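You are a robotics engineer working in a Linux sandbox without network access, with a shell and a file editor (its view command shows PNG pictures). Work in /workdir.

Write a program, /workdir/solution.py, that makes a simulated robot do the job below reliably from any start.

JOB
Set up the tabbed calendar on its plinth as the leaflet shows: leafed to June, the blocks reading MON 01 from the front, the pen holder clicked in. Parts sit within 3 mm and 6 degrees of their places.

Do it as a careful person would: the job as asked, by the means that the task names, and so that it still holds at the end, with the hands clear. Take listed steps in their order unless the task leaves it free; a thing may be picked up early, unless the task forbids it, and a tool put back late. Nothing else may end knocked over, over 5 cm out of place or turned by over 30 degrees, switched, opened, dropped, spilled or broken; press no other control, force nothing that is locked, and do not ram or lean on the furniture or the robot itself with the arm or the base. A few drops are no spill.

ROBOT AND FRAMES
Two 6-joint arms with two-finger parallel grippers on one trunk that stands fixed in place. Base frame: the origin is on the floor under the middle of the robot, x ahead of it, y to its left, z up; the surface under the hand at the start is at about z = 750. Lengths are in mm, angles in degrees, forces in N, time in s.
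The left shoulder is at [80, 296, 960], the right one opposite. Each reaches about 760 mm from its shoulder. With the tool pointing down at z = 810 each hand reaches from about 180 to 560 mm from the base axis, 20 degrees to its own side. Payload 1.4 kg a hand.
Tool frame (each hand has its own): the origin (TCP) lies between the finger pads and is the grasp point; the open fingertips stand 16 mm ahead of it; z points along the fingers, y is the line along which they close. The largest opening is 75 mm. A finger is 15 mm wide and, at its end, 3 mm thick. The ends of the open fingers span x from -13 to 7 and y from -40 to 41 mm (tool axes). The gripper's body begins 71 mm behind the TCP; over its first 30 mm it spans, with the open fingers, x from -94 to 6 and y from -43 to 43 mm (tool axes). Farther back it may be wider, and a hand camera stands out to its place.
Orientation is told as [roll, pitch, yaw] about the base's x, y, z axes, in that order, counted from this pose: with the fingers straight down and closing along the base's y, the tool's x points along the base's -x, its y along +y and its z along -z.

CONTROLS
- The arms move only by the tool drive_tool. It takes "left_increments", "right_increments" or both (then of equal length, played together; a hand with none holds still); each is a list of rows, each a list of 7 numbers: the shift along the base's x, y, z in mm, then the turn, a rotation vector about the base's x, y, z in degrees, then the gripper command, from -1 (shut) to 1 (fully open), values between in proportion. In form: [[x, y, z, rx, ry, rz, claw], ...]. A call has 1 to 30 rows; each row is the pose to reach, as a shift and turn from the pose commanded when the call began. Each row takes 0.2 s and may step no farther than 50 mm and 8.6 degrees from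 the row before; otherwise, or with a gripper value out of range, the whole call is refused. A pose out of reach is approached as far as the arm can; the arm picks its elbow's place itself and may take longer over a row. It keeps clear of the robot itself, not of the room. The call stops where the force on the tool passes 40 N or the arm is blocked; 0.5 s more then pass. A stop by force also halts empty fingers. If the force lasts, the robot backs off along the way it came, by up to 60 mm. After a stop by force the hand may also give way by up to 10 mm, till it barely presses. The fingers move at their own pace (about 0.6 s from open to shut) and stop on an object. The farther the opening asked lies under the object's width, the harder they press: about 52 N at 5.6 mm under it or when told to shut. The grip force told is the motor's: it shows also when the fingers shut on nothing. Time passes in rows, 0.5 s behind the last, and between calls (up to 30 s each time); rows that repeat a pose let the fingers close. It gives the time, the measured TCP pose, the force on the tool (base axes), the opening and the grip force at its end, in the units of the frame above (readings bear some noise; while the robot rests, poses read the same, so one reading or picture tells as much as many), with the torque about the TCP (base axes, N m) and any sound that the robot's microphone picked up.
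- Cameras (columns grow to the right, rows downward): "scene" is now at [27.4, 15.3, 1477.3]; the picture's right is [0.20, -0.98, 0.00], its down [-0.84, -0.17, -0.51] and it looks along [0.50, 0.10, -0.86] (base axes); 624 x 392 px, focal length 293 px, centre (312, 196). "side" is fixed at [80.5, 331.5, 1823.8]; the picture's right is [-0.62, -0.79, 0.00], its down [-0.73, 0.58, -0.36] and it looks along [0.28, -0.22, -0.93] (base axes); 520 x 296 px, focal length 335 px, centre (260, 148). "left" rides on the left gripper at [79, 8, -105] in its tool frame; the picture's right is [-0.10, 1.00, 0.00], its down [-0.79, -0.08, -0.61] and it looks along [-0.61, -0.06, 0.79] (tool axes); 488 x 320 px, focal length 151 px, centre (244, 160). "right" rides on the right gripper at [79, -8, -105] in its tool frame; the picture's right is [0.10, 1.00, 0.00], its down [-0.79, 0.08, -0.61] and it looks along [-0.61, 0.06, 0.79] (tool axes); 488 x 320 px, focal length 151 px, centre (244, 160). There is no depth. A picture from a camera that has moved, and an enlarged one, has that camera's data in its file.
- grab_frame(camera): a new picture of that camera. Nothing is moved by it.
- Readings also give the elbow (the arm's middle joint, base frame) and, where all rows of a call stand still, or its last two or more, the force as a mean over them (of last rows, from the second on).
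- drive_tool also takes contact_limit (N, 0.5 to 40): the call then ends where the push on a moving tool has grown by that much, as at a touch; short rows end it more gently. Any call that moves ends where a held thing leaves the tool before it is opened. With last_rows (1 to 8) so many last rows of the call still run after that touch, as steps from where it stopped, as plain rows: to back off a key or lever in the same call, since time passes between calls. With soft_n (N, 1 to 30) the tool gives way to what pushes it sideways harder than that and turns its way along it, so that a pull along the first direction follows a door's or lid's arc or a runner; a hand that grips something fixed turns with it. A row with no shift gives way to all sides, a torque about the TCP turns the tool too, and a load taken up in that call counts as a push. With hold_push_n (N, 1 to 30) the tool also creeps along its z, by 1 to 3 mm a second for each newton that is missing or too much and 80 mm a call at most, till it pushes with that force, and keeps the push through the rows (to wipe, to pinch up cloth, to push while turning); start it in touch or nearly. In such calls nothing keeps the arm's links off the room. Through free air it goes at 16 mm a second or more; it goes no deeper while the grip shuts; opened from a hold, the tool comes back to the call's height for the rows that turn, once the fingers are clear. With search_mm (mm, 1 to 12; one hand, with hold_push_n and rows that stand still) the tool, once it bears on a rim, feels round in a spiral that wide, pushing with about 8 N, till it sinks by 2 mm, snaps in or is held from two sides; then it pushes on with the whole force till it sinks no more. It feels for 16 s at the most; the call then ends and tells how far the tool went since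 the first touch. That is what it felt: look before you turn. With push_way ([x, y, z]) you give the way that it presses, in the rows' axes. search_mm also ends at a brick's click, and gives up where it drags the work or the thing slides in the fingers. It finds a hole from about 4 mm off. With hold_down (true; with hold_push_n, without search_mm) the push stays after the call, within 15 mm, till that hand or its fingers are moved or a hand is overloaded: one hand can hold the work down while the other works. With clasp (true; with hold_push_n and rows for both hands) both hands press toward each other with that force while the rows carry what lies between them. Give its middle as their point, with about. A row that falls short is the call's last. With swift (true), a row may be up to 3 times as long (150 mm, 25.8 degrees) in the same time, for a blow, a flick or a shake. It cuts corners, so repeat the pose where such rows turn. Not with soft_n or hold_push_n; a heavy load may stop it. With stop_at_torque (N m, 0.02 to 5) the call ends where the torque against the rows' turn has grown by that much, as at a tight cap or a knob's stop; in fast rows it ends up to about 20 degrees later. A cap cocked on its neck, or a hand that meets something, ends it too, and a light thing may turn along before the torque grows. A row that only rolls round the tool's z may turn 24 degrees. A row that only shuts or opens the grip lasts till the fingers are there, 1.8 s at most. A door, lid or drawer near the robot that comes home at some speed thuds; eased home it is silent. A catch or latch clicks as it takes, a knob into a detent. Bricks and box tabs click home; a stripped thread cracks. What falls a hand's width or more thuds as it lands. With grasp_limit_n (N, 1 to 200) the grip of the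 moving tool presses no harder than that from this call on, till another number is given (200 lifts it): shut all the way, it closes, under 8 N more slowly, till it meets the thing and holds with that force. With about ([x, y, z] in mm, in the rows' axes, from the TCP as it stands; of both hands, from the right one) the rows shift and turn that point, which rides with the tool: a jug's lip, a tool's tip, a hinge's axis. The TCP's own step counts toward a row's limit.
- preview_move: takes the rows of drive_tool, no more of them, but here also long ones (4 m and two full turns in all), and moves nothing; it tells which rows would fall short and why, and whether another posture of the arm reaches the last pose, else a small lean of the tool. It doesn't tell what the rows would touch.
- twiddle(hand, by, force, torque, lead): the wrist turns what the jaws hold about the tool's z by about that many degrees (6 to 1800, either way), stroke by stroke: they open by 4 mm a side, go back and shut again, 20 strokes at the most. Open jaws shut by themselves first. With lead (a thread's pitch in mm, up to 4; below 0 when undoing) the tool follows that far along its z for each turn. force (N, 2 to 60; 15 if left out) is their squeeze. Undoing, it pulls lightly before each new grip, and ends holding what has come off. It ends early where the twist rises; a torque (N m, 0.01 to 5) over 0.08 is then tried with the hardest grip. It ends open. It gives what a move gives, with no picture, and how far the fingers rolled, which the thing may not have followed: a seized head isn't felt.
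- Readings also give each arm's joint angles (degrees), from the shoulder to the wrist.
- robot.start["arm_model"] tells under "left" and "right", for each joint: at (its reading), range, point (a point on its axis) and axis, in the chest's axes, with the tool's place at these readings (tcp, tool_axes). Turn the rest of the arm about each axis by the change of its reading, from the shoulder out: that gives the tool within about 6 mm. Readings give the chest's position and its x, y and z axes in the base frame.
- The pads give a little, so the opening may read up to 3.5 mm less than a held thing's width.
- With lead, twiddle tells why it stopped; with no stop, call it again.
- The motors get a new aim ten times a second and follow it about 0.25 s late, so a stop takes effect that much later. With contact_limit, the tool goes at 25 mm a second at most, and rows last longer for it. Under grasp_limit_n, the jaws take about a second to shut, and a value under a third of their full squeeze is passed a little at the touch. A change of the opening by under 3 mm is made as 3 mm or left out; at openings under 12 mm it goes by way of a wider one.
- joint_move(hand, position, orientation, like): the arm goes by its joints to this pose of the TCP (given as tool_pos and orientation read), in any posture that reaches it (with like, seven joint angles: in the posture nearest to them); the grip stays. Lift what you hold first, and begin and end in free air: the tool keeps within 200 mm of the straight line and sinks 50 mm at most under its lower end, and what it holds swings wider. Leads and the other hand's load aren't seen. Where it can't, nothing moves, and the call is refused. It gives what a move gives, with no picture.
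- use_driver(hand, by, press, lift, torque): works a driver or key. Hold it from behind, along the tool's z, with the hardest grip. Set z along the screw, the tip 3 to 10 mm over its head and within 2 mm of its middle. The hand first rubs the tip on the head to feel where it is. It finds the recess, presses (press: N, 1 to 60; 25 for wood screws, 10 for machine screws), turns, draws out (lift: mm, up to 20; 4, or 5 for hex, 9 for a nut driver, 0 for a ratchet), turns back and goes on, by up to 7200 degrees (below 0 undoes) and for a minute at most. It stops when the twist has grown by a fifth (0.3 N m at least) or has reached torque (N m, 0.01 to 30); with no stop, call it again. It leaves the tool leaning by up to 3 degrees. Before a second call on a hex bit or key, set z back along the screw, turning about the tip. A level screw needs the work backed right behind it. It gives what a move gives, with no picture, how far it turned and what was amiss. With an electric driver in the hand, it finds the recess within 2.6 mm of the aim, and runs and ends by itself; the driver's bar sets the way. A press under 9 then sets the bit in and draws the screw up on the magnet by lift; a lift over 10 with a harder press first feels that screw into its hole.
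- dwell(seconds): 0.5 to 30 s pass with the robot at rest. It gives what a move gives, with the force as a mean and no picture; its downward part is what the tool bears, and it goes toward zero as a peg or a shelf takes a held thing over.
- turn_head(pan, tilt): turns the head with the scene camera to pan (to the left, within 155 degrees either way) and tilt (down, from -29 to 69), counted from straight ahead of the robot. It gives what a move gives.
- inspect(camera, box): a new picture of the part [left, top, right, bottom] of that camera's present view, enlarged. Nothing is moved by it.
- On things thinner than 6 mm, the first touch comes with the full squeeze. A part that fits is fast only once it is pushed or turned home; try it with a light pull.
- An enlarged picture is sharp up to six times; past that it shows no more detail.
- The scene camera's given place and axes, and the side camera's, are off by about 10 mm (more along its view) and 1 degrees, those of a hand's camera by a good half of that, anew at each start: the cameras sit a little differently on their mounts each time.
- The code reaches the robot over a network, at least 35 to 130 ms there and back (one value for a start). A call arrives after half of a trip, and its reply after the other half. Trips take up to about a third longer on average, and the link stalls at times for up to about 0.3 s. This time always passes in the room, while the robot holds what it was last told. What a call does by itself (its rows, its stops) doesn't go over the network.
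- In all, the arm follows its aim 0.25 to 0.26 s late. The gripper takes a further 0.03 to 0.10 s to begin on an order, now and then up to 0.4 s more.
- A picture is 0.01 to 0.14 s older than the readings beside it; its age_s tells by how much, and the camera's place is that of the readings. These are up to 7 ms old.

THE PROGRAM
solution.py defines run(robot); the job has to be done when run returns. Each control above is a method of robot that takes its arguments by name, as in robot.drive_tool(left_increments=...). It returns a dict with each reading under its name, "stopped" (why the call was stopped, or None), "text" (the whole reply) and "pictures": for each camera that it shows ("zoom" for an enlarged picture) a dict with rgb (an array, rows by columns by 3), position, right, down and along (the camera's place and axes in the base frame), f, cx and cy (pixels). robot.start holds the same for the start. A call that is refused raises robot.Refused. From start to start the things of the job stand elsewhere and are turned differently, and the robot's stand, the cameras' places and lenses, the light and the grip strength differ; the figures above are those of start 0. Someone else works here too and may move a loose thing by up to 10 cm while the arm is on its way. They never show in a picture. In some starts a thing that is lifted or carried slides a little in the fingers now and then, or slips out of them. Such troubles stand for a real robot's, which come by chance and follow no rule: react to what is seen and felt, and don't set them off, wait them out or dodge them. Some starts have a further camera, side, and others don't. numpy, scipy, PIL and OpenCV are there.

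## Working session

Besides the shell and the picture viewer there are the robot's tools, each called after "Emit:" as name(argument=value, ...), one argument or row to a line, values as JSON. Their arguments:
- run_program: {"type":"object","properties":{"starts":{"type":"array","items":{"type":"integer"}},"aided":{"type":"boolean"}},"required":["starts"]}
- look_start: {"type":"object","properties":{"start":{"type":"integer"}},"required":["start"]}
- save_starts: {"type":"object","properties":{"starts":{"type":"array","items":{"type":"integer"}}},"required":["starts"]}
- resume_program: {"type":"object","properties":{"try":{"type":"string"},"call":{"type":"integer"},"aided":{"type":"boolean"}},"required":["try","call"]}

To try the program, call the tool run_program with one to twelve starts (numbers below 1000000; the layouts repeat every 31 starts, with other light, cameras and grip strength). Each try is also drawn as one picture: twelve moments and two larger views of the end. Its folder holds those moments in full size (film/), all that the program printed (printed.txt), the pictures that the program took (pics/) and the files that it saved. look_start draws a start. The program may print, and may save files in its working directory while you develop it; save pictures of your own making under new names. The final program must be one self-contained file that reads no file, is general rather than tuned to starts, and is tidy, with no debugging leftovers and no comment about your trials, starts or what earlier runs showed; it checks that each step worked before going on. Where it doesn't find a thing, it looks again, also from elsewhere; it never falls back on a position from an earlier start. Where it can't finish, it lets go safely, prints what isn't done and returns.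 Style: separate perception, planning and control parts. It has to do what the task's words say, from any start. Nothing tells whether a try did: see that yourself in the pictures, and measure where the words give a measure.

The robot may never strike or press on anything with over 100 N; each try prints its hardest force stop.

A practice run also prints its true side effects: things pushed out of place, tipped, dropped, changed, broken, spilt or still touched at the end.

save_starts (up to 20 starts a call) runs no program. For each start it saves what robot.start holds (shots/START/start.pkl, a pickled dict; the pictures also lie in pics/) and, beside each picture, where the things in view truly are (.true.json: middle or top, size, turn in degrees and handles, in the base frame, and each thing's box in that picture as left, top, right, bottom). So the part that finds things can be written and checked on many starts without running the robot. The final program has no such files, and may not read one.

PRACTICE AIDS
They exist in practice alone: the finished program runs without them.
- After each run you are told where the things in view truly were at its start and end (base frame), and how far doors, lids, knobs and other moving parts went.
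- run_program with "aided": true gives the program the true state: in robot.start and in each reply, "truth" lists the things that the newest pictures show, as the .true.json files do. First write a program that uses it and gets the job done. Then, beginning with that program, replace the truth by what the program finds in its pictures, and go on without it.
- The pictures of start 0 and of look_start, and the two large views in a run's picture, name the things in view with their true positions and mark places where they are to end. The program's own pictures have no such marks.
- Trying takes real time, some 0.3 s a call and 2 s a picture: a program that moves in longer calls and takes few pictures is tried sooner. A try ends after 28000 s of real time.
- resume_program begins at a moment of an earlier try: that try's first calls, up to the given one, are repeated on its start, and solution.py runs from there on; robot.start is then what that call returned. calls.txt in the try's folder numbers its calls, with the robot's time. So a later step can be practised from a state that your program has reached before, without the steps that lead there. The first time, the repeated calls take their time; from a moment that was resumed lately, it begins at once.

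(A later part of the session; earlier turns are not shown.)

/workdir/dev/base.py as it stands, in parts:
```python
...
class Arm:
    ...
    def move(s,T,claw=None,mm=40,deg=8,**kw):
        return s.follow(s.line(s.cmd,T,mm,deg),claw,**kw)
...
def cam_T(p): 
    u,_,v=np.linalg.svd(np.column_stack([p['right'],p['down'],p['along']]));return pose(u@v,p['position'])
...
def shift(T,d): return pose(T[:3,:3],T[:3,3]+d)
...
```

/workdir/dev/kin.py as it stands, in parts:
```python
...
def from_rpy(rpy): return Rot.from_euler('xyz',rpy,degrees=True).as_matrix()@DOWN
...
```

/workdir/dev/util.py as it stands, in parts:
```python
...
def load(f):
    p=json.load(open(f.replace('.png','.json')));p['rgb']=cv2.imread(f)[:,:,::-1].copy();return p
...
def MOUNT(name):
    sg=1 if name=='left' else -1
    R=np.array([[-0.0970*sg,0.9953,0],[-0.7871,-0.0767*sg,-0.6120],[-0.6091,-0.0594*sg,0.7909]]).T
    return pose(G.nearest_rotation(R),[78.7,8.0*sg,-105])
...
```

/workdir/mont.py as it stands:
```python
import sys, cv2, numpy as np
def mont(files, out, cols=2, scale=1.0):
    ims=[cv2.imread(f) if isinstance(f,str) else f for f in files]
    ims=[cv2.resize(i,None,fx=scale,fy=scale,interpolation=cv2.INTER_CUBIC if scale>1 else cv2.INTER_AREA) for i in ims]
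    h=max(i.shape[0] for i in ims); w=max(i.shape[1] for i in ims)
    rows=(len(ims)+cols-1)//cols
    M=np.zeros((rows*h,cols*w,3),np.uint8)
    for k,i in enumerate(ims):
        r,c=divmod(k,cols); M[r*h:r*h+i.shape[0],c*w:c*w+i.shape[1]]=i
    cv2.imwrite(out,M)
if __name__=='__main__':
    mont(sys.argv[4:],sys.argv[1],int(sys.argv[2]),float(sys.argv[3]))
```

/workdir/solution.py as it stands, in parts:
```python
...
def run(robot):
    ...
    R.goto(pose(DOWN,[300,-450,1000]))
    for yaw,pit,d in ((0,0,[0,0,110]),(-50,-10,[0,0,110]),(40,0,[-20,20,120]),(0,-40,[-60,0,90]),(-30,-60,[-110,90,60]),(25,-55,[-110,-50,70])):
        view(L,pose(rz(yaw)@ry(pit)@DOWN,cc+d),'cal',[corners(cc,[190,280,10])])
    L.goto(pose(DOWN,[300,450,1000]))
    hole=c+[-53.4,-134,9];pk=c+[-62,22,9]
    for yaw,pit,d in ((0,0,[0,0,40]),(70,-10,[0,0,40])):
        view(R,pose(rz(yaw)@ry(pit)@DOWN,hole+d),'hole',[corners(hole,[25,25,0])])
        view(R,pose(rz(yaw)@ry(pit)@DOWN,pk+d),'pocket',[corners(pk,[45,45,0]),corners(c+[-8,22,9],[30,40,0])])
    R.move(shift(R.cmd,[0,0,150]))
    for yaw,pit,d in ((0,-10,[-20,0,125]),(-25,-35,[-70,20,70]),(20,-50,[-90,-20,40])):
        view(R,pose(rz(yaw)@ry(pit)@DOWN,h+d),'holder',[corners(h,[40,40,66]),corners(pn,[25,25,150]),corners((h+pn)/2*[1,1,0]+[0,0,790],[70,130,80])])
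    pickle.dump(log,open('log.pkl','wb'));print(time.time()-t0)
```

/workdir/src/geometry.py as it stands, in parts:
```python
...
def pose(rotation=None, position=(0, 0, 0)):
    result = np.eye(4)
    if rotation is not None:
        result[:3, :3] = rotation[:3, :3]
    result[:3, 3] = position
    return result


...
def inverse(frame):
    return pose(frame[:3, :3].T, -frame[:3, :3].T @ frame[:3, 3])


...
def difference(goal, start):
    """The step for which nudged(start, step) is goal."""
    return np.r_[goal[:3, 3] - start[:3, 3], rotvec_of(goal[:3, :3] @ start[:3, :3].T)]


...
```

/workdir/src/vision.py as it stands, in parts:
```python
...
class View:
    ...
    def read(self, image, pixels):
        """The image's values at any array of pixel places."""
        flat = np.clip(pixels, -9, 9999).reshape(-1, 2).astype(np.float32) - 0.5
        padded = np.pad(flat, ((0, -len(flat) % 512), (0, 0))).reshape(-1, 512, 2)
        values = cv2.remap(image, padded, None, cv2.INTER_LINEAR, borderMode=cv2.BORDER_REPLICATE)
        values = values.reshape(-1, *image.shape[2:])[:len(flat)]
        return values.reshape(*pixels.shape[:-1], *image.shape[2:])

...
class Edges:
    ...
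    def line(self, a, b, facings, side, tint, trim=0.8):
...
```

Emit:
run_program(
  starts=[1,6],
  aided=true,
)

```text
start 1: the program crashed; ended at 96 s after 90 calls; force stops 0; side effects: none; picture: runs/010_start1/film.png
truly, at the start (base frame, mm): calendar plinth middle [446.0, 68.0, 764.0], turned -94.0 degrees; date cube middle [398.0, -157.0, 770.0], turned -68.0 degrees; tabbed calendar middle [426.0, 386.0, 794.0], turned -90.0 degrees; weekday block middle [357.0, -223.0, 770.0], turned -82.0 degrees; date cube middle [472.0, -331.0, 770.0], turned 153.0 degrees; desk pen middle [526.0, -244.0, 827.0], turned -90.0 degrees; pen holder middle [527.0, -186.0, 807.0], turned -90.0 degrees; desk pad middle [429.0, 86.0, 752.0], turned -90.0 degrees; pen middle [440.0, -610.0, 755.0], turned -10.0 degrees; back board middle [415.0, 386.0, 792.0], turned to -0.0 degrees (shut 0.0, open 28.0); tabbed january leaf middle [435.0, 384.0, 798.0], turned to -0.0 degrees (shut 0.0, open 329.0); tabbed march leaf middle [436.0, 384.0, 798.0], turned to -0.0 degrees (shut 0.0, open 329.0); tabbed may leaf middle [436.0, 384.0, 797.0], turned to -0.0 degrees (shut 0.0, open 329.0); tabbed july leaf middle [436.0, 384.0, 797.0], turned to -0.0 degrees (shut 0.0, open 329.0); tabbed september leaf middle [437.0, 384.0, 796.0], turned to -0.0 degrees (shut 0.0, open 329.0); pen middle [400.0, -655.0, 755.0], turned 5.0 degrees
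truly, at the end (base frame, mm): calendar plinth middle [446.0, 68.0, 764.0], turned -94.0 degrees; date cube middle [398.0, -157.0, 770.0], turned -68.0 degrees; tabbed calendar middle [426.0, 386.0, 794.0], turned -90.0 degrees; weekday block middle [357.0, -223.0, 770.0], turned -82.0 degrees; date cube middle [472.0, -331.0, 770.0], turned 153.0 degrees; desk pen middle [526.0, -244.0, 827.0], turned -90.0 degrees; pen holder middle [527.0, -186.0, 807.0], turned -90.0 degrees; desk pad middle [429.0, 86.0, 752.0], turned -90.0 degrees; back board middle [415.0, 386.0, 792.0], turned to -0.0 degrees (shut 0.0, open 28.0); tabbed february leaf middle [435.0, 388.0, 798.0], turned to -0.0 degrees (shut 0.0, open 329.0); tabbed april leaf middle [436.0, 388.0, 798.0], turned to -0.0 degrees (shut 0.0, open 329.0); tabbed january leaf middle [435.0, 384.0, 798.0], turned to -0.0 degrees (shut 0.0, open 329.0); tabbed june leaf middle [436.0, 388.0, 797.0], turned to -0.0 degrees (shut 0.0, open 329.0); tabbed march leaf middle [436.0, 384.0, 798.0], turned to -0.0 degrees (shut 0.0, open 329.0); tabbed august leaf middle [436.0, 388.0, 797.0], turned to -0.0 degrees (shut 0.0, open 329.0); tabbed may leaf middle [436.0, 384.0, 797.0], turned to -0.0 degrees (shut 0.0, open 329.0)
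truly, parts that move: back board turns from 0 (shut) to 28 (open) degrees: -0 at the start, -0 to -0 on the way, -0 at the end; tabbed january leaf turns from 0 (shut) to 329 (open) degrees: -0 at the start, -0 to -0 on the way, -0 at the end; tabbed march leaf turns from 0 (shut) to 329 (open) degrees: -0 at the start, -0 to -0 on the way, -0 at the end; tabbed may leaf turns from 0 (shut) to 329 (open) degrees: -0 at the start, -0 to -0 on the way, -0 at the end; tabbed july leaf turns from 0 (shut) to 329 (open) degrees: -0 at the start, -0 to -0 on the way, -0 at the end; tabbed september leaf turns from 0 (shut) to 329 (open) degrees: -0 at the start, -0 to -0 on the way, -0 at the end; tabbed february leaf turns from 0 (shut) to 329 (open) degrees: -0 at the start, -0 to -0 on the way, -0 at the end; tabbed april leaf turns from 0 (shut) to 329 (open) degrees: -0 at the start, -0 to -0 on the way, -0 at the end
skip pocket -7.751589853768343
Traceback (most recent call last):
  File "solution.py", line 42, in run
    view(R,pose(rz(yaw)@ry(pit)@DOWN,h+d),'holder',[corners(h,[40,40,66]),corners(pn,[25,25,150]),corners((h+pn)/2*[1,1,0]+[0,0,790],[70,130,80])])
    ~~~~^^^^^^^^^^^^^^^^^^^^^^^^^^^^^^^^^^^^^^^^^^^^^^^^^^^^^^^^^^^^^^^^^^^^^^^^^^^^^^^^^^^^^^^^^^^^^^^^^^^^^^^^^^^^^^^^^^^^^^^^^^^^^^^^^^^^^^^^^^^
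  File "solution.py", line 15, in view
    A.goto(Tp);p=b.frame(A.name);rec(tag+'_full',A,p)
    ~~~~~~^^^^
  File "/workdir/dev/base.py", line 70, in _goto
    return s.follow(Ts[1:],claw,**kw)
           ~~~~~~~~^^^^^^^^^^^^^^^^^^
  File "/workdir/dev/base.py", line 20, in follow
    r=s.bot.call('drive_tool',**{s.name+'_increments':s.rows(part,[s.claw]*len(part))},**kw)
  File "/workdir/dev/base.py", line 37, in call
    r=getattr(s.robot,name)(**kw);s.last.update(r);return r
Refused: row 1 steps farther than a row can; nothing moved

start 6: the program crashed; ended at 92 s after 90 calls; force stops 0; side effects: none; picture: runs/010_start6/film.png
truly, at the start (base frame, mm): calendar plinth middle [505.0, 39.0, 764.0], turned -90.0 degrees; date cube middle [455.0, -334.0, 770.0], turned 112.0 degrees; tabbed calendar middle [473.0, 377.0, 794.0], turned -90.0 degrees; weekday block middle [407.0, -233.0, 770.0], turned -82.0 degrees; date cube middle [339.0, -297.0, 770.0], turned -173.0 degrees; desk pen middle [576.0, -253.0, 827.0], turned -90.0 degrees; pen holder middle [577.0, -195.0, 807.0], turned -90.0 degrees; desk pad middle [477.0, 77.0, 752.0], turned -90.0 degrees; pen middle [450.0, -655.0, 755.0], turned 5.0 degrees; pen middle [490.0, -610.0, 755.0], turned -10.0 degrees; back board middle [462.0, 377.0, 792.0], turned to -0.0 degrees (shut 0.0, open 28.0); tabbed january leaf middle [482.0, 375.0, 798.0], turned to -0.0 degrees (shut 0.0, open 329.0); tabbed march leaf middle [482.0, 375.0, 798.0], turned to -0.0 degrees (shut 0.0, open 329.0); tabbed may leaf middle [483.0, 375.0, 797.0], turned to -0.0 degrees (shut 0.0, open 329.0); tabbed july leaf middle [483.0, 375.0, 797.0], turned to -0.0 degrees (shut 0.0, open 329.0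); tabbed september leaf middle [483.0, 375.0, 796.0], turned to -0.0 degrees (shut 0.0, open 329.0)
truly, at the end (base frame, mm): calendar plinth middle [505.0, 39.0, 764.0], turned -90.0 degrees; date cube middle [455.0, -334.0, 770.0], turned 112.0 degrees; tabbed calendar middle [473.0, 377.0, 794.0], turned -90.0 degrees; weekday block middle [407.0, -233.0, 770.0], turned -82.0 degrees; date cube middle [339.0, -297.0, 770.0], turned -173.0 degrees; desk pen middle [576.0, -253.0, 827.0], turned -90.0 degrees; pen holder middle [577.0, -195.0, 807.0], turned -90.0 degrees; desk pad middle [477.0, 77.0, 752.0], turned -90.0 degrees; back board middle [462.0, 377.0, 792.0], turned to -0.0 degrees (shut 0.0, open 28.0); tabbed february leaf middle [482.0, 379.0, 798.0], turned to -0.0 degrees (shut 0.0, open 329.0); tabbed april leaf middle [482.0, 379.0, 798.0], turned to -0.0 degrees (shut 0.0, open 329.0); tabbed january leaf middle [482.0, 375.0, 798.0], turned to -0.0 degrees (shut 0.0, open 329.0); tabbed june leaf middle [483.0, 379.0, 797.0], turned to -0.0 degrees (shut 0.0, open 329.0); tabbed march leaf middle [482.0, 375.0, 798.0], turned to -0.0 degrees (shut 0.0, open 329.0); tabbed august leaf middle [483.0, 379.0, 797.0], turned to -0.0 degrees (shut 0.0, open 329.0); tabbed may leaf middle [483.0, 375.0, 797.0], turned to -0.0 degrees (shut 0.0, open 329.0)
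truly, parts that move: back board turns from 0 (shut) to 28 (open) degrees: -0 at the start, -0 to -0 on the way, -0 at the end; tabbed january leaf turns from 0 (shut) to 329 (open) degrees: -0 at the start, -0 to -0 on the way, -0 at the end; tabbed march leaf turns from 0 (shut) to 329 (open) degrees: -0 at the start, -0 to -0 on the way, -0 at the end; tabbed may leaf turns from 0 (shut) to 329 (open) degrees: -0 at the start, -0 to -0 on the way, -0 at the end; tabbed july leaf turns from 0 (shut) to 329 (open) degrees: -0 at the start, -0 to -0 on the way, -0 at the end; tabbed september leaf turns from 0 (shut) to 329 (open) degrees: -0 at the start, -0 to -0 on the way, -0 at the end; tabbed february leaf turns from 0 (shut) to 329 (open) degrees: -0 at the start, -0 to -0 on the way, -0 at the end; tabbed april leaf turns from 0 (shut) to 329 (open) degrees: -0 at the start, -0 to -0 on the way, -0 at the end
skip pocket -27.380251813239873
skip holder -15.315264472481987
Traceback (most recent call last):
  File "solution.py", line 42, in run
    view(R,pose(rz(yaw)@ry(pit)@DOWN,h+d),'holder',[corners(h,[40,40,66]),corners(pn,[25,25,150]),corners((h+pn)/2*[1,1,0]+[0,0,790],[70,130,80])])
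    ~~~~^^^^^^^^^^^^^^^^^^^^^^^^^^^^^^^^^^^^^^^^^^^^^^^^^^^^^^^^^^^^^^^^^^^^^^^^^^^^^^^^^^^^^^^^^^^^^^^^^^^^^^^^^^^^^^^^^^^^^^^^^^^^^^^^^^^^^^^^^^^
  File "solution.py", line 15, in view
    A.goto(Tp);p=b.frame(A.name);rec(tag+'_full',A,p)
    ~~~~~~^^^^
  File "/workdir/dev/base.py", line 70, in _goto
    return s.follow(Ts[1:],claw,**kw)
           ~~~~~~~~^^^^^^^^^^^^^^^^^^
  File "/workdir/dev/base.py", line 20, in follow
    r=s.bot.call('drive_tool',**{s.name+'_increments':s.rows(part,[s.claw]*len(part))},**kw)
  File "/workdir/dev/base.py", line 37, in call
    r=getattr(s.robot,name)(**kw);s.last.update(r);return r
Refused: row 1 steps farther than a row can; nothing moved
```

```bash
cd /workdir; python3 - <<'E'
s=open('solution.py').read()
s=s.replace("    R.move(shift(R.cmd,[0,0,150]))\n","    R.goto(pose(DOWN,[330,-150,1000]))\n")
s=s.replace("    pickle.dump(log","    R.goto(pose(DOWN,[400,-350,1000]));r=R.move(pose(DOWN,[680,-350,1000]));print(r['text']);print({k:v for k,v in r.items() if k not in('pictures','text','truth')})\n    pickle.dump(log")
open('solution.py','w').write(s)
E
```

```text
(no output)
```

Emit:
run_program(
  starts=[1,6],
  aided=true,
)

```text
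start 1: the program ran to its end; ended at 106 s after 106 calls; force stops 0; side effects: none; picture: runs/011_start1/film.png
truly, at the start (base frame, mm): calendar plinth middle [446.0, 68.0, 764.0], turned -94.0 degrees; date cube middle [398.0, -157.0, 770.0], turned -68.0 degrees; tabbed calendar middle [426.0, 386.0, 794.0], turned -90.0 degrees; weekday block middle [357.0, -223.0, 770.0], turned -82.0 degrees; date cube middle [472.0, -331.0, 770.0], turned 153.0 degrees; desk pen middle [526.0, -244.0, 827.0], turned -90.0 degrees; pen holder middle [527.0, -186.0, 807.0], turned -90.0 degrees; desk pad middle [429.0, 86.0, 752.0], turned -90.0 degrees; pen middle [440.0, -610.0, 755.0], turned -10.0 degrees; back board middle [415.0, 386.0, 792.0], turned to -0.0 degrees (shut 0.0, open 28.0); tabbed january leaf middle [435.0, 384.0, 798.0], turned to -0.0 degrees (shut 0.0, open 329.0); tabbed march leaf middle [436.0, 384.0, 798.0], turned to -0.0 degrees (shut 0.0, open 329.0); tabbed may leaf middle [436.0, 384.0, 797.0], turned to -0.0 degrees (shut 0.0, open 329.0); tabbed july leaf middle [436.0, 384.0, 797.0], turned to -0.0 degrees (shut 0.0, open 329.0); tabbed september leaf middle [437.0, 384.0, 796.0], turned to -0.0 degrees (shut 0.0, open 329.0); pen middle [400.0, -655.0, 755.0], turned 5.0 degrees
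truly, at the end (base frame, mm): calendar plinth middle [446.0, 68.0, 764.0], turned -94.0 degrees; date cube middle [398.0, -157.0, 770.0], turned -68.0 degrees; tabbed calendar middle [426.0, 386.0, 794.0], turned -90.0 degrees; weekday block middle [357.0, -223.0, 770.0], turned -82.0 degrees; date cube middle [472.0, -331.0, 770.0], turned 153.0 degrees; desk pen middle [526.0, -244.0, 827.0], turned -90.0 degrees; pen holder middle [527.0, -186.0, 807.0], turned -90.0 degrees; back board middle [415.0, 386.0, 792.0], turned to -0.0 degrees (shut 0.0, open 28.0); tabbed february leaf middle [435.0, 388.0, 798.0], turned to -0.0 degrees (shut 0.0, open 329.0); tabbed april leaf middle [436.0, 388.0, 798.0], turned to -0.0 degrees (shut 0.0, open 329.0); tabbed january leaf middle [435.0, 384.0, 798.0], turned to -0.0 degrees (shut 0.0, open 329.0); tabbed june leaf middle [436.0, 388.0, 797.0], turned to -0.0 degrees (shut 0.0, open 329.0); tabbed march leaf middle [436.0, 384.0, 798.0], turned to -0.0 degrees (shut 0.0, open 329.0); tabbed august leaf middle [436.0, 388.0, 797.0], turned to -0.0 degrees (shut 0.0, open 329.0); tabbed may leaf middle [436.0, 384.0, 797.0], turned to -0.0 degrees (shut 0.0, open 329.0); tabbed october leaf middle [437.0, 388.0, 796.0], turned to -0.0 degrees (shut 0.0, open 329.0)
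truly, parts that move: back board turns from 0 (shut) to 28 (open) degrees: -0 at the start, -0 to -0 on the way, -0 at the end; tabbed january leaf turns from 0 (shut) to 329 (open) degrees: -0 at the start, -0 to -0 on the way, -0 at the end; tabbed march leaf turns from 0 (shut) to 329 (open) degrees: -0 at the start, -0 to -0 on the way, -0 at the end; tabbed may leaf turns from 0 (shut) to 329 (open) degrees: -0 at the start, -0 to -0 on the way, -0 at the end; tabbed july leaf turns from 0 (shut) to 329 (open) degrees: -0 at the start, -0 to -0 on the way, -0 at the end; tabbed september leaf turns from 0 (shut) to 329 (open) degrees: -0 at the start, -0 to -0 on the way, -0 at the end; tabbed february leaf turns from 0 (shut) to 329 (open) degrees: -0 at the start, -0 to -0 on the way, -0 at the end; tabbed april leaf turns from 0 (shut) to 329 (open) degrees: -0 at the start, -0 to -0 on the way, -0 at the end
skip pocket -7.751589853768343
clock: 106.0
left_tool_pos: [297.9, 455.6, 994.2]
left_orientation: [-1.0, 4.4, -5.6]
left_force: [-2.4, -2.9, -1.5]
left_ft_torque: [0.06, -0.01, 0.02]
left_gripper_width: 75.0
left_grip_force: 0.1
left_joint angles: [-27.4, 14.3, 0.0, 86.1, 83.8, 91.6, -32.9]
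left_elbow: [136.0, 339.3, 1216.0]
right_tool_pos: [422.1, -347.9, 999.2]
right_orientation: [-0.2, -3.4, 0.1]
right_force: [-4.9, 0.9, -2.2]
right_ft_torque: [-0.02, -0.27, -0.03]
right_gripper_width: 75.0
right_grip_force: 0.0
right_joint angles: [-6.8, 28.9, 0.0, 63.3, 84.4, 89.8, -6.9]
right_elbow: [206.2, -318.1, 1191.2]
right hand out of reach, approached as far as the arm can: row 1 (row 1: joint 4 at its end (1 is at the shoulder); short by 23.0 mm and 0.0 degrees)
right joints allow a turn about the tool's z of: [130.0, -110.0]
chest position: [0.1, 0.0, 960.1]
chest axes: [[1.0, 0.0, 0.0], [0.0, 1.0, 0.0], [0.0, 0.0, 1.0]]
head pan, tilt: [4.6, 56.7]
{'stopped': None, 'clock': 106.0, 'left_tool_pos': [297.9, 455.6, 994.2], 'left_orientation': [-1.0, 4.4, -5.6], 'left_force': [-2.4, -2.9, -1.5], 'left_ft_torque': [0.06, -0.01, 0.02], 'left_gripper_width': 75.0, 'left_grip_force': 0.1, 'left_joint angles': [-27.4, 14.3, 0.0, 86.1, 83.8, 91.6, -32.9], 'left_elbow': [136.0, 339.3, 1216.0], 'right_tool_pos': [422.1, -347.9, 999.2], 'right_orientation': [-0.2, -3.4, 0.1], 'right_force': [-4.9, 0.9, -2.2], 'right_ft_torque': [-0.02, -0.27, -0.03], 'right_gripper_width': 75.0, 'right_grip_force': 0.0, 'right_joint angles': [-6.8, 28.9, 0.0, 63.3, 84.4, 89.8, -6.9], 'right_elbow': [206.2, -318.1, 1191.2], 'right hand out of reach, approached as far as the arm can': 'row 1 (row 1: joint 4 at its end (1 is at the shoulder); short by 23.0 mm and 0.0 degrees)', "right joints allow a turn about the tool's z of": [130.0, -110.0], 'chest position': [0.1, 0.0, 960.1], 'chest axes': [[1.0, 0.0, 0.0], [0.0, 1.0, 0.0], [0.0, 0.0, 1.0]], 'head pan, tilt': [4.6, 56.7]}
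90.74327683448792

start 6: the program ran to its end; ended at 100 s after 101 calls; force stops 0; side effects: none; picture: runs/011_start6/film.png
truly, at the start (base frame, mm): calendar plinth middle [505.0, 39.0, 764.0], turned -90.0 degrees; date cube middle [455.0, -334.0, 770.0], turned 112.0 degrees; tabbed calendar middle [473.0, 377.0, 794.0], turned -90.0 degrees; weekday block middle [407.0, -233.0, 770.0], turned -82.0 degrees; date cube middle [339.0, -297.0, 770.0], turned -173.0 degrees; desk pen middle [576.0, -253.0, 827.0], turned -90.0 degrees; pen holder middle [577.0, -195.0, 807.0], turned -90.0 degrees; desk pad middle [477.0, 77.0, 752.0], turned -90.0 degrees; pen middle [450.0, -655.0, 755.0], turned 5.0 degrees; pen middle [490.0, -610.0, 755.0], turned -10.0 degrees; back board middle [462.0, 377.0, 792.0], turned to -0.0 degrees (shut 0.0, open 28.0); tabbed january leaf middle [482.0, 375.0, 798.0], turned to -0.0 degrees (shut 0.0, open 329.0); tabbed march leaf middle [482.0, 375.0, 798.0], turned to -0.0 degrees (shut 0.0, open 329.0); tabbed may leaf middle [483.0, 375.0, 797.0], turned to -0.0 degrees (shut 0.0, open 329.0); tabbed july leaf middle [483.0, 375.0, 797.0], turned to -0.0 degrees (shut 0.0, open 329.0); tabbed september leaf middle [483.0, 375.0, 796.0], turned to -0.0 degrees (shut 0.0, open 329.0)
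truly, at the end (base frame, mm): calendar plinth middle [505.0, 39.0, 764.0], turned -90.0 degrees; date cube middle [455.0, -334.0, 770.0], turned 112.0 degrees; tabbed calendar middle [473.0, 377.0, 794.0], turned -90.0 degrees; weekday block middle [407.0, -233.0, 770.0], turned -82.0 degrees; date cube middle [339.0, -297.0, 770.0], turned -173.0 degrees; desk pen middle [576.0, -253.0, 827.0], turned -90.0 degrees; pen holder middle [577.0, -195.0, 807.0], turned -90.0 degrees; back board middle [462.0, 377.0, 792.0], turned to -0.0 degrees (shut 0.0, open 28.0); tabbed february leaf middle [482.0, 379.0, 798.0], turned to -0.0 degrees (shut 0.0, open 329.0); tabbed april leaf middle [482.0, 379.0, 798.0], turned to -0.0 degrees (shut 0.0, open 329.0); tabbed january leaf middle [482.0, 375.0, 798.0], turned to -0.0 degrees (shut 0.0, open 329.0); tabbed june leaf middle [483.0, 379.0, 797.0], turned to -0.0 degrees (shut 0.0, open 329.0); tabbed march leaf middle [482.0, 375.0, 798.0], turned to -0.0 degrees (shut 0.0, open 329.0); tabbed august leaf middle [483.0, 379.0, 797.0], turned to -0.0 degrees (shut 0.0, open 329.0); tabbed may leaf middle [483.0, 375.0, 797.0], turned to -0.0 degrees (shut 0.0, open 329.0); tabbed october leaf middle [483.0, 379.0, 796.0], turned to -0.0 degrees (shut 0.0, open 329.0)
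truly, parts that move: back board turns from 0 (shut) to 28 (open) degrees: -0 at the start, -0 to -0 on the way, -0 at the end; tabbed january leaf turns from 0 (shut) to 329 (open) degrees: -0 at the start, -0 to -0 on the way, -0 at the end; tabbed march leaf turns from 0 (shut) to 329 (open) degrees: -0 at the start, -0 to -0 on the way, -0 at the end; tabbed may leaf turns from 0 (shut) to 329 (open) degrees: -0 at the start, -0 to -0 on the way, -0 at the end; tabbed july leaf turns from 0 (shut) to 329 (open) degrees: -0 at the start, -0 to -0 on the way, -0 at the end; tabbed september leaf turns from 0 (shut) to 329 (open) degrees: -0 at the start, -0 to -0 on the way, -0 at the end; tabbed february leaf turns from 0 (shut) to 329 (open) degrees: -0 at the start, -0 to -0 on the way, -0 at the end; tabbed april leaf turns from 0 (shut) to 329 (open) degrees: -0 at the start, -0 to -0 on the way, -0 at the end
skip pocket -27.380251813239873
skip holder -15.315264472481987
clock: 100.4
left_tool_pos: [299.2, 448.2, 999.4]
left_orientation: [0.4, -0.2, -0.1]
left_force: [-2.1, -2.5, -2.8]
left_ft_torque: [0.01, 0.02, 0.04]
left_gripper_width: 74.9
left_grip_force: 0.2
left_joint angles: [-27.5, 10.2, 0.0, 89.0, 80.4, 90.3, -27.5]
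left_elbow: [119.0, 331.0, 1220.0]
right_tool_pos: [414.8, -348.1, 999.4]
right_orientation: [0.3, -0.7, 0.1]
right_force: [-6.9, 2.0, -3.8]
right_ft_torque: [-0.03, -0.03, 0.03]
right_gripper_width: 74.9
right_grip_force: 0.1
right_joint angles: [-7.0, 30.0, 0.0, 62.0, 87.4, 89.6, -7.2]
right_elbow: [210.9, -319.1, 1188.9]
right hand out of reach, approached as far as the arm can: row 1 (row 1: joint 4 at its end (1 is at the shoulder); short by 19.0 mm and 0.0 degrees)
right joints allow a turn about the tool's z of: [130.0, -110.0]
chest position: [0.1, -0.1, 960.0]
chest axes: [[1.0, 0.0, 0.0], [0.0, 1.0, 0.0], [0.0, 0.0, 1.0]]
head pan, tilt: [9.6, 53.2]
{'stopped': None, 'clock': 100.4, 'left_tool_pos': [299.2, 448.2, 999.4], 'left_orientation': [0.4, -0.2, -0.1], 'left_force': [-2.1, -2.5, -2.8], 'left_ft_torque': [0.01, 0.02, 0.04], 'left_gripper_width': 74.9, 'left_grip_force': 0.2, 'left_joint angles': [-27.5, 10.2, 0.0, 89.0, 80.4, 90.3, -27.5], 'left_elbow': [119.0, 331.0, 1220.0], 'right_tool_pos': [414.8, -348.1, 999.4], 'right_orientation': [0.3, -0.7, 0.1], 'right_force': [-6.9, 2.0, -3.8], 'right_ft_torque': [-0.03, -0.03, 0.03], 'right_gripper_width': 74.9, 'right_grip_force': 0.1, 'right_joint angles': [-7.0, 30.0, 0.0, 62.0, 87.4, 89.6, -7.2], 'right_elbow': [210.9, -319.1, 1188.9], 'right hand out of reach, approached as far as the arm can': 'row 1 (row 1: joint 4 at its end (1 is at the shoulder); short by 19.0 mm and 0.0 degrees)', "right joints allow a turn about the tool's z of": [130.0, -110.0], 'chest position': [0.1, -0.1, 960.0], 'chest axes': [[1.0, 0.0, 0.0], [0.0, 1.0, 0.0], [0.0, 0.0, 1.0]], 'head pan, tilt': [9.6, 53.2]}
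85.13921117782593
```

```bash
cd /workdir; cat > /tmp/k.py <<'E'
from mdl0 import *
import matplotlib; matplotlib.use('Agg'); import matplotlib.pyplot as plt
E
python3 -c "import matplotlib" ; cat > /tmp/k.py <<'E'
from mdl0 import *
np.set_printoptions(precision=2)
W,H=470,150
im=np.full((6*H,4*W,3),255,np.uint8);col=0
for s in (1,6):
  log=pickle.load(open(f'/workdir/runs/011_start{s}/log.pkl','rb'))
  for i,n in enumerate(('left','right')):
    k=KIN[n];Q=[];C=[];tags=[]
    for e in log:
        if e['tag'].startswith('fr'):
            l=e['last'];read=pose(from_rpy(l[n+'_orientation']),l[n+'_tool_pos'])
            q,_=k.ik(read,np.array(l[n+'_joint angles'])[Kin.J]);qc,_=k.ik(e['cmds'][i],q);Q.append(q);C.append(qc);tags.append(e['tag'])
    Q=np.array(Q);C=np.array(C);h=len(Q)//2
    print(s,n,'lead min',(C-Q).min(0),'max',(C-Q).max(0))
    for j in range(6):
        for part in (0,1):
            q=Q[part*h:(part+1)*h,j];c=C[part*h:(part+1)*h,j];m=(c.max()+c.min())/2
            for arr,cc in ((c,(0,0,255)),(q,(255,0,0))):
                pts=np.c_[col*W+part*W/2+5+np.arange(h)*8.5,j*H+H/2-(arr-m)*11].astype(np.int32)
                cv2.polylines(im,[pts],False,cc,1,cv2.LINE_AA)
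                for p_,t in zip(pts,tags[part*h:]): cv2.circle(im,tuple(map(int,p_)),3 if t=='frd' else 1,cc,-1)
        cv2.line(im,(0,j*H),(4*W,j*H),(0,0,0))
    cv2.line(im,(col*W,0),(col*W,6*H),(0,0,0));col+=1
cv2.imwrite('/tmp/a.png',im)
E
./py /tmp/k.py
```

```text
1 left lead min [-0.44 -1.23 -1.02 -0.71 -0.8  -0.56] max [0.33 0.68 1.01 0.62 0.49 0.67]
1 right lead min [-0.55 -1.2  -0.99 -0.89 -0.83 -1.  ] max [0.41 0.88 1.   0.72 0.41 0.57]
6 left lead min [-0.51 -0.98 -0.86 -0.6  -0.84 -0.73] max [0.43 0.93 0.65 1.08 0.45 0.6 ]
6 right lead min [-0.42 -0.9  -1.46 -0.62 -0.73 -0.76] max [0.38 1.12 0.79 0.9  0.75 0.72]Traceback (most recent call last):
  File "<string>", line 1, in <module>
    import matplotlib
ModuleNotFoundError: No module named 'matplotlib'
```

View /tmp/a.png

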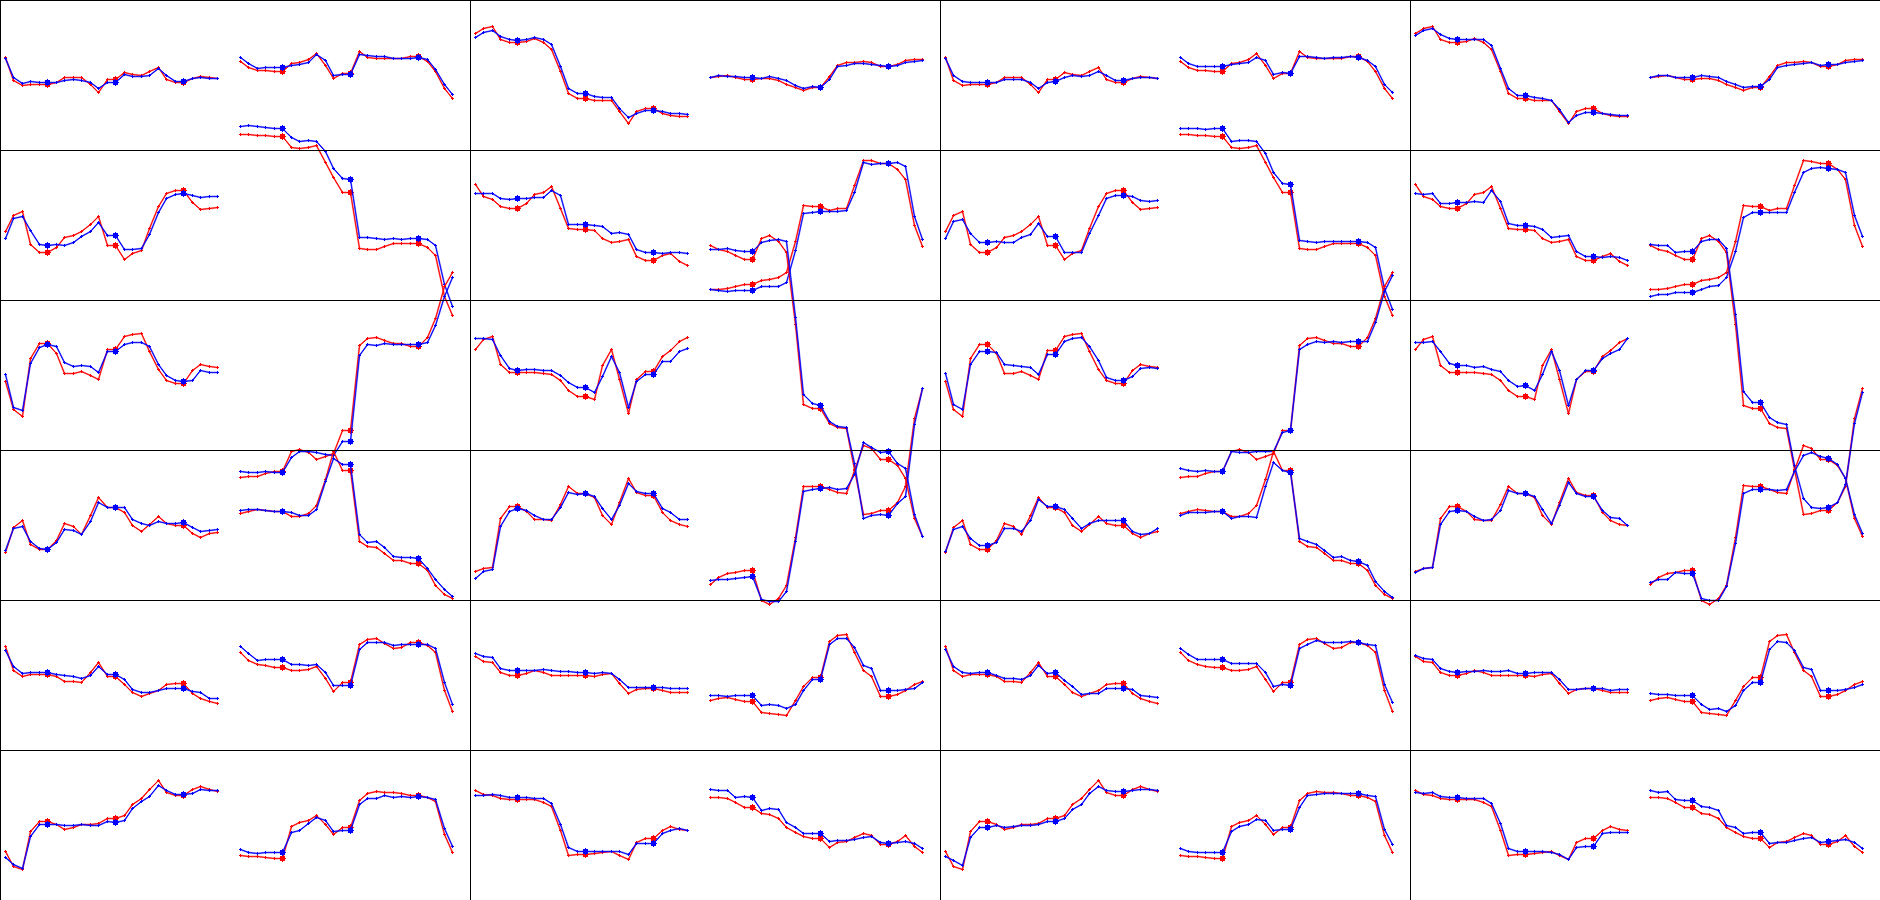

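```bash
cd /workdir; cat > /tmp/k.py <<'E'
from mdl0 import *
np.set_printoptions(precision=2)
W,H=470,200
im=np.full((6*H,4*W,3),255,np.uint8);col=0
for s in (1,6):
  log=pickle.load(open(f'/workdir/runs/011_start{s}/log.pkl','rb'))
  for i,n in enumerate(('left','right')):
    k=KIN[n];Q=[];C=[];tags=[];M=[]
    for e in log:
        if e['tag'].startswith('fr'):
            l=e['last'];read=pose(from_rpy(l[n+'_orientation']),l[n+'_tool_pos']);m=np.array(l[n+'_joint angles'])[Kin.J]
            q,_=k.ik(read,m);qc,_=k.ik(e['cmds'][i],q);Q.append(q);C.append(qc);tags.append(e['tag']);M.append(m)
    Q=np.array(Q);C=np.array(C);h=len(Q)//2
    for j in range(6):
        o=np.array([col*W+W/2,j*H+H/2])
        for g in (-2,-1,0,1,2):
            cv2.line(im,(int(o[0]+g*80),j*H),(int(o[0]+g*80),j*H+H),(220,220,220));cv2.line(im,(col*W,int(o[1]+g*35)),(col*W+W,int(o[1]+g*35)),(220,220,220))
        for t in range(1,len(Q)):
            if tags[t]!='fr': continue
            want=C[t,j]-Q[t-1,j];lead=C[t,j]-Q[t,j]
            cv2.circle(im,tuple((o+[np.clip(want,-2.8,2.8)*80,-lead*70]).astype(int)),2,(0,0,255) if t<h else (255,0,0),-1)
        cv2.line(im,(0,j*H),(4*W,j*H),(0,0,0))
    cv2.line(im,(col*W,0),(col*W,6*H),(0,0,0));col+=1
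cv2.imwrite('/tmp/a.png',im)
E
./py /tmp/k.py
```

```text
(no output)
```

View /tmp/a.png

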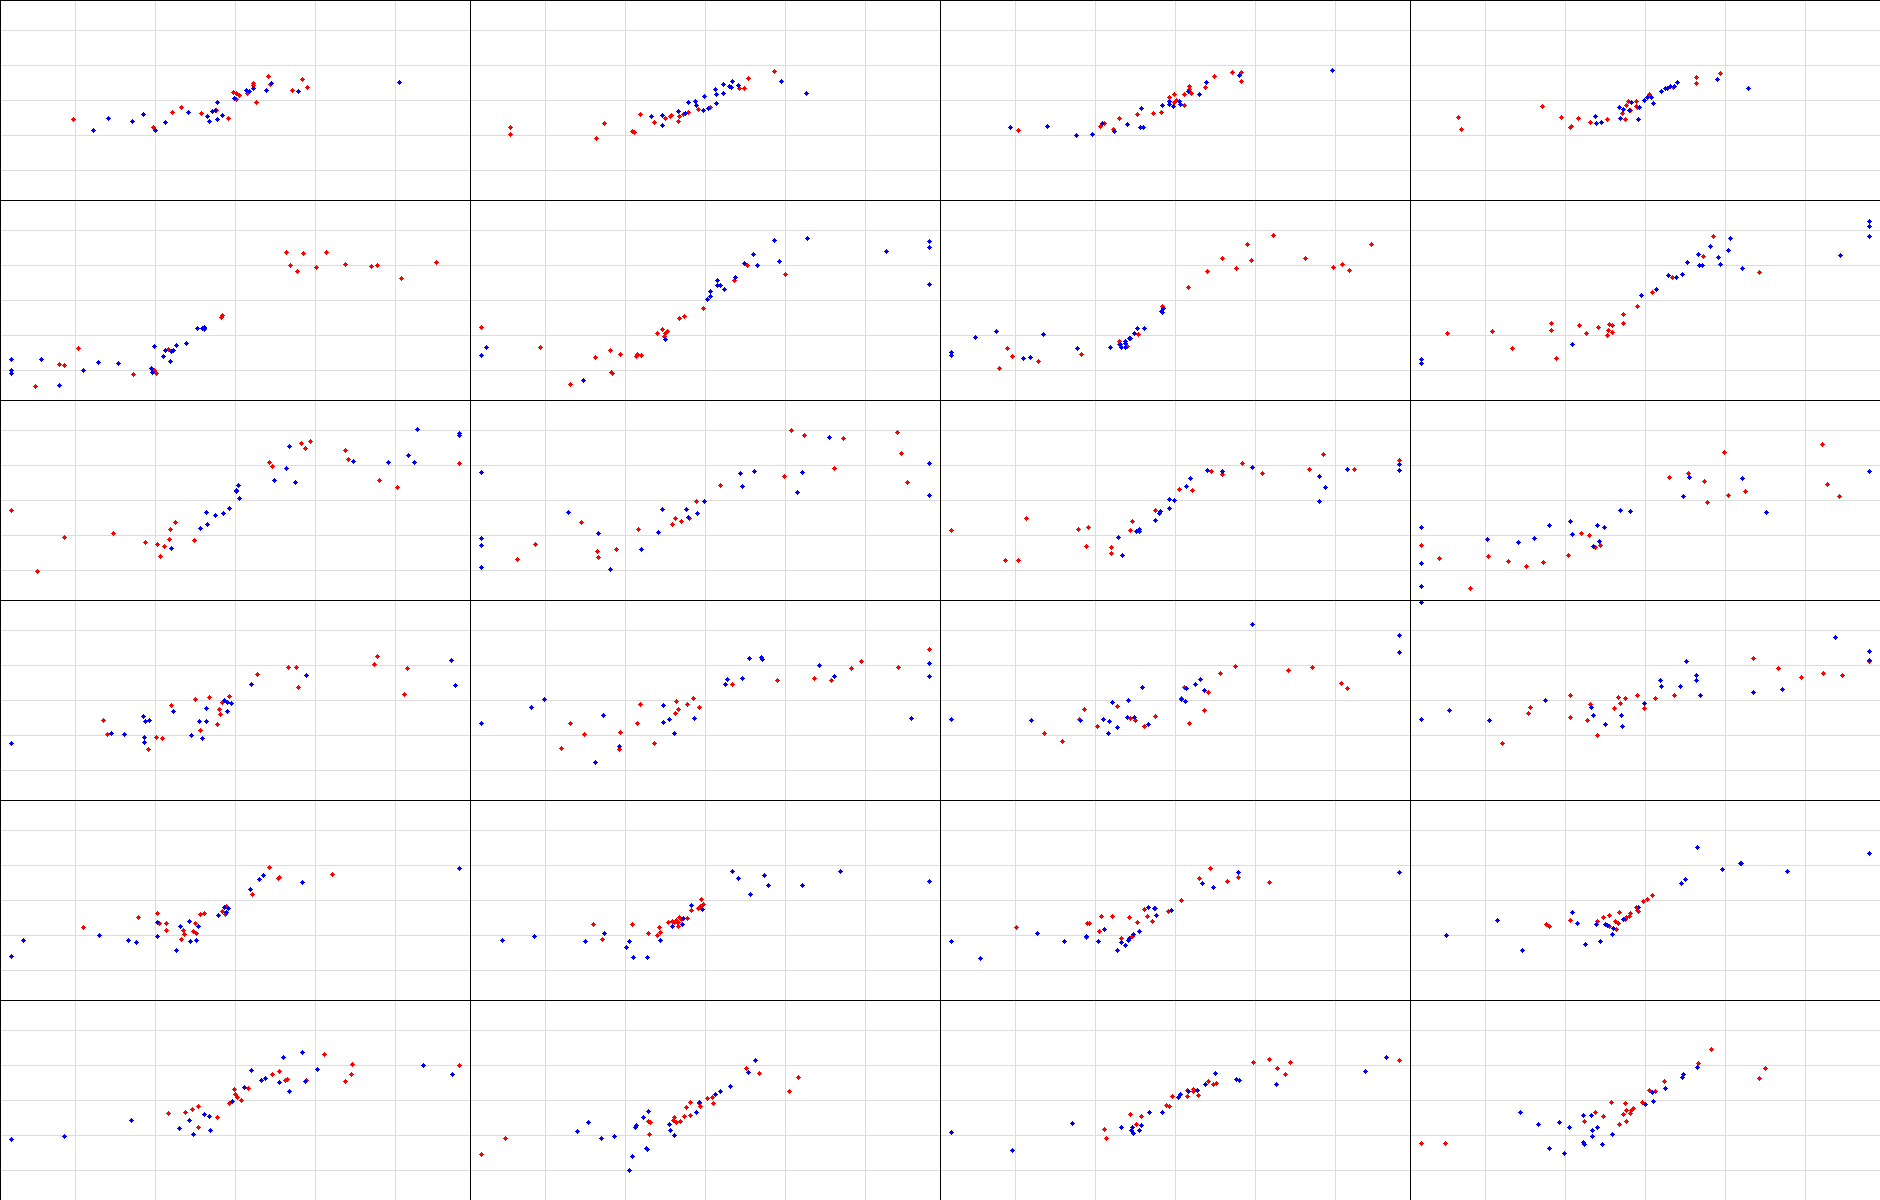

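```bash
cd /workdir; cat > /tmp/k.py <<'E'
from mdl0 import *
np.set_printoptions(precision=2)
log=pickle.load(open(f'/workdir/runs/011_start6/log.pkl','rb'))
for e in log[-22::3]: l=e['last'];print(e['tag'],l['left_tool_pos'],l['left_orientation'],l['left_joint angles'],l['left_force'],l['left_gripper_width'])
for n in ('left','right'):
  D=[];D2=[]
  for e in log:
    l=e['last'];read=pose(from_rpy(l[n+'_orientation']),l[n+'_tool_pos']);f=KIN[n].fk(np.array(l[n+'_joint angles'])[Kin.J])
    if e['tag']=='fr': D.append(difference(read,f))
    if e['arm']==n and e['tag'].endswith('full'):
        c=cam_T(e['pic'])@inverse(MOUNT(n));print(n,difference(read,f),difference(c,f),e['pic']['age_s'])
  D=np.array(D);print(D[:22].mean(0),D[:22].std(0),D[22:].mean(0),D[22:].std(0))
print({k:v for k,v in log[-1]['pic'].items() if k!='rgb'})
st=pickle.load(open('/workdir/shots/0/start.pkl','rb'));print(st['arm_model']['left'])
st=pickle.load(open('/workdir/shots/6/start.pkl','rb'));print(st['arm_model']['left'])
E
./py /tmp/k.py; cat runs/011_start6/pics/*_right.json | tail -c 400
```

```text
cal [452.8, 394.6, 915.2] [-0.5, 0.0, 39.3] [-16.2, 40.4, 0.0, 64.6, 74.8, 89.6, 23.1] [-6.3, -2.8, -1.6] 74.9
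cal_full [363.9, 466.3, 853.0] [0.9, -59.4, -30.7] [-48.6, 15.2, 0.0, 130.7, 15.1, 32.6, -68.3] [-1.0, -3.7, 0.3] 74.9
cal [363.8, 328.4, 861.9] [0.6, -54.5, 24.5] [5.2, -11.1, 0.0, 159.6, -18.9, 114.3, 18.4] [2.5, 1.1, 0.1] 74.9
hole_full [299.2, 448.2, 999.4] [0.4, -0.2, -0.1] [-27.5, 10.2, 0.0, 89.0, 80.4, 90.3, -27.5] [-3.0, -2.1, -2.0] 74.9
pocket [299.2, 448.2, 999.4] [0.4, -0.2, -0.1] [-27.5, 10.2, 0.0, 89.0, 80.4, 90.3, -27.5] [-3.4, -2.5, -1.5] 74.9
holder [299.2, 448.2, 999.4] [0.4, -0.2, -0.1] [-27.5, 10.2, 0.0, 89.0, 80.4, 90.3, -27.5] [-3.2, -2.4, -2.9] 74.9
holder_full [299.3, 448.2, 999.4] [0.4, -0.2, -0.1] [-27.5, 10.2, 0.0, 89.0, 80.4, 90.3, -27.5] [-3.0, -2.4, -2.0] 74.9
holder [299.3, 448.2, 999.4] [0.4, -0.2, -0.1] [-27.5, 10.2, 0.0, 89.0, 80.4, 90.3, -27.5] [-3.0, -2.4, -2.0] 74.9
left [ 0.42 -0.08  0.27 -0.06 -0.02 -0.  ] [ 0.01  0.31 -1.02 -0.1  -0.07 -0.01] 0.047
left [-0.04  0.32  0.22  0.08 -0.02  0.09] [ 0.08  0.15 -1.15 -0.08 -0.15 -0.13] 0.049
left [ 0.09 -0.27 -0.1  -0.06 -0.02 -0.  ] [-0.59  0.24 -0.95 -0.09 -0.01  0.02] 0.021
left [ 0.16 -0.26  0.12 -0.07 -0.05 -0.08] [ 1.22  0.55 -0.76 -0.07 -0.13  0.02] 0.047
left [ 0.18  0.36  0.06 -0.01 -0.03 -0.02] [ 0.87  0.62 -0.6  -0.07 -0.04  0.06] 0.039
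left [ 0.04  0.06  0.07  0.03 -0.01  0.05] [ 0.14  0.71 -0.77 -0.02  0.01  0.04] 0.031
[ 0.05  0.09 -0.08 -0.   -0.01  0.  ] [0.19 0.21 0.16 0.03 0.04 0.05] [-0.07 -0.03  0.03  0.02  0.   -0.01] [0.18 0.2  0.22 0.04 0.05 0.03]
right [ 0.62  0.33  0.3  -0.01 -0.17  0.01] [ 1.11  1.34  1.43 -0.05 -0.11  0.13] 0.044
right [-0.03 -0.13  0.22  0.04  0.01 -0.11] [-0.55  0.68  1.2  -0.06  0.06  0.01] 0.025
right [-0.02  0.09 -0.49 -0.01  0.12  0.01] [-1.55  1.98  0.73 -0.01  0.1   0.21] 0.046
right [-0.55  0.06 -0.27 -0.02  0.11  0.04] [-0.07  0.16  0.7  -0.18  0.09 -0.11] 0.048
right [0.05 0.06 0.07 0.02 0.08 0.03] [-0.93  0.99  1.7  -0.1  -0.04  0.31] 0.034
[ 0.01  0.05  0.01 -0.02  0.    0.  ] [0.22 0.26 0.19 0.03 0.04 0.05] [ 0.02  0.    0.03 -0.   -0.01  0.  ] [0.2  0.28 0.32 0.05 0.04 0.06]
{'position': array([ 365.3, -264.9,  853. ]), 'right': array([-0.4 ,  0.91, -0.08]), 'down': array([0.02, 0.09, 1.  ]), 'along': array([ 0.92,  0.39, -0.05]), 'f': 477.2, 'cx': 347.0, 'cy': 323.2, 'age_s': 0.035}
{'at': [10.8, 6.02, 0.0, 93.66, 80.21, 90.22, 10.84], 'range': [[-148.0, 173.0], [-88.0, 118.0], [0.0, 0.0], [2.0, 175.0], [-88.0, 88.0], [2.0, 178.0], [-118.0, 118.0]], 'point': [[60.0, 300.0, -40.9], [79.6, 296.2, 0.0], [79.6, 296.2, 0.0], [106.8, 291.0, 262.5], [354.0, 243.9, 280.5], [392.9, 236.5, 206.6], [354.2, 244.0, 171.2]], 'axis': [[0.0, 0.0, -1.0], [0.1873, 0.9823, 0.0], [0.0, 0.0, 0.0], [0.1873, 0.9823, 0.0], [0.1873, 0.9823, 0.0], [0.9823, -0.1873, 0.0018], [-0.0025, -0.0034, 1.0]], 'slides': [False, False, False, False, False, False, False], 'tcp': [310.5, 244.4, 40.1], 'tool_axes': [[-1.0, -0.0007, -0.0025], [-0.0008, 1.0, 0.0034], [0.0025, 0.0034, -1.0]]}
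{'at': [29.9, 13.94, 0.0, 82.78, 83.19, 89.63, 29.63], 'range': [[-148.0, 173.0], [-88.0, 118.0], [0.0, 0.0], [2.0, 175.0], [-88.0, 88.0], [2.0, 178.0], [-118.0, 118.0]], 'point': [[60.0, 300.0, -40.9], [77.3, 290.0, 0.0], [77.3, 290.0, 0.0], [132.5, 258.3, 256.2], [349.5, 133.5, 287.1], [383.8, 113.8, 213.2], [349.5, 133.2, 177.8]], 'axis': [[0.0, 0.0, -1.0], [0.4985, 0.8669, 0.0], [0.0, 0.0, 0.0], [0.4985, 0.8669, 0.0], [0.4985, 0.8669, 0.0], [0.8669, -0.4985, 0.0015], [0.002, 0.0064, 1.0]], 'slides': [False, False, False, False, False, False, False], 'tcp': [305.3, 132.6, 46.9], 'tool_axes': [[-1.0, 0.0048, 0.0019], [0.0048, 1.0, -0.0064], [-0.002, -0.0064, -1.0]]}
0.046}{"position": [390.3, -127.1, 925.5], "right": [0.3352, 0.9408, -0.0509], "down": [0.2961, -0.0538, 0.9536], "along": [0.8945, -0.3347, -0.2967], "f": 150.6, "cx": 244.0, "cy": 160.0, "age_s": 0.048}{"position": [365.4, -264.9, 853.1], "right": [-0.3978, 0.9143, -0.0762], "down": [0.0183, 0.091, 0.9957], "along": [0.9173, 0.3947, -0.0529], "f": 150.6, "cx": 244.0, "cy": 160.0, "age_s": 0.034}
```

```bash
cd /workdir; cat > /tmp/v.py <<'E'
from util import *
log=pickle.load(open(f'/workdir/runs/011_start1/log.pkl','rb'))
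ims=[e['pic']['rgb'][:,:,::-1].copy() for e in log if e['tag'] in('cal','hole','pocket','holder')]
mont(ims,'/tmp/a.png',4,1)
E
./py /tmp/v.py
```

```text
(no output)
```

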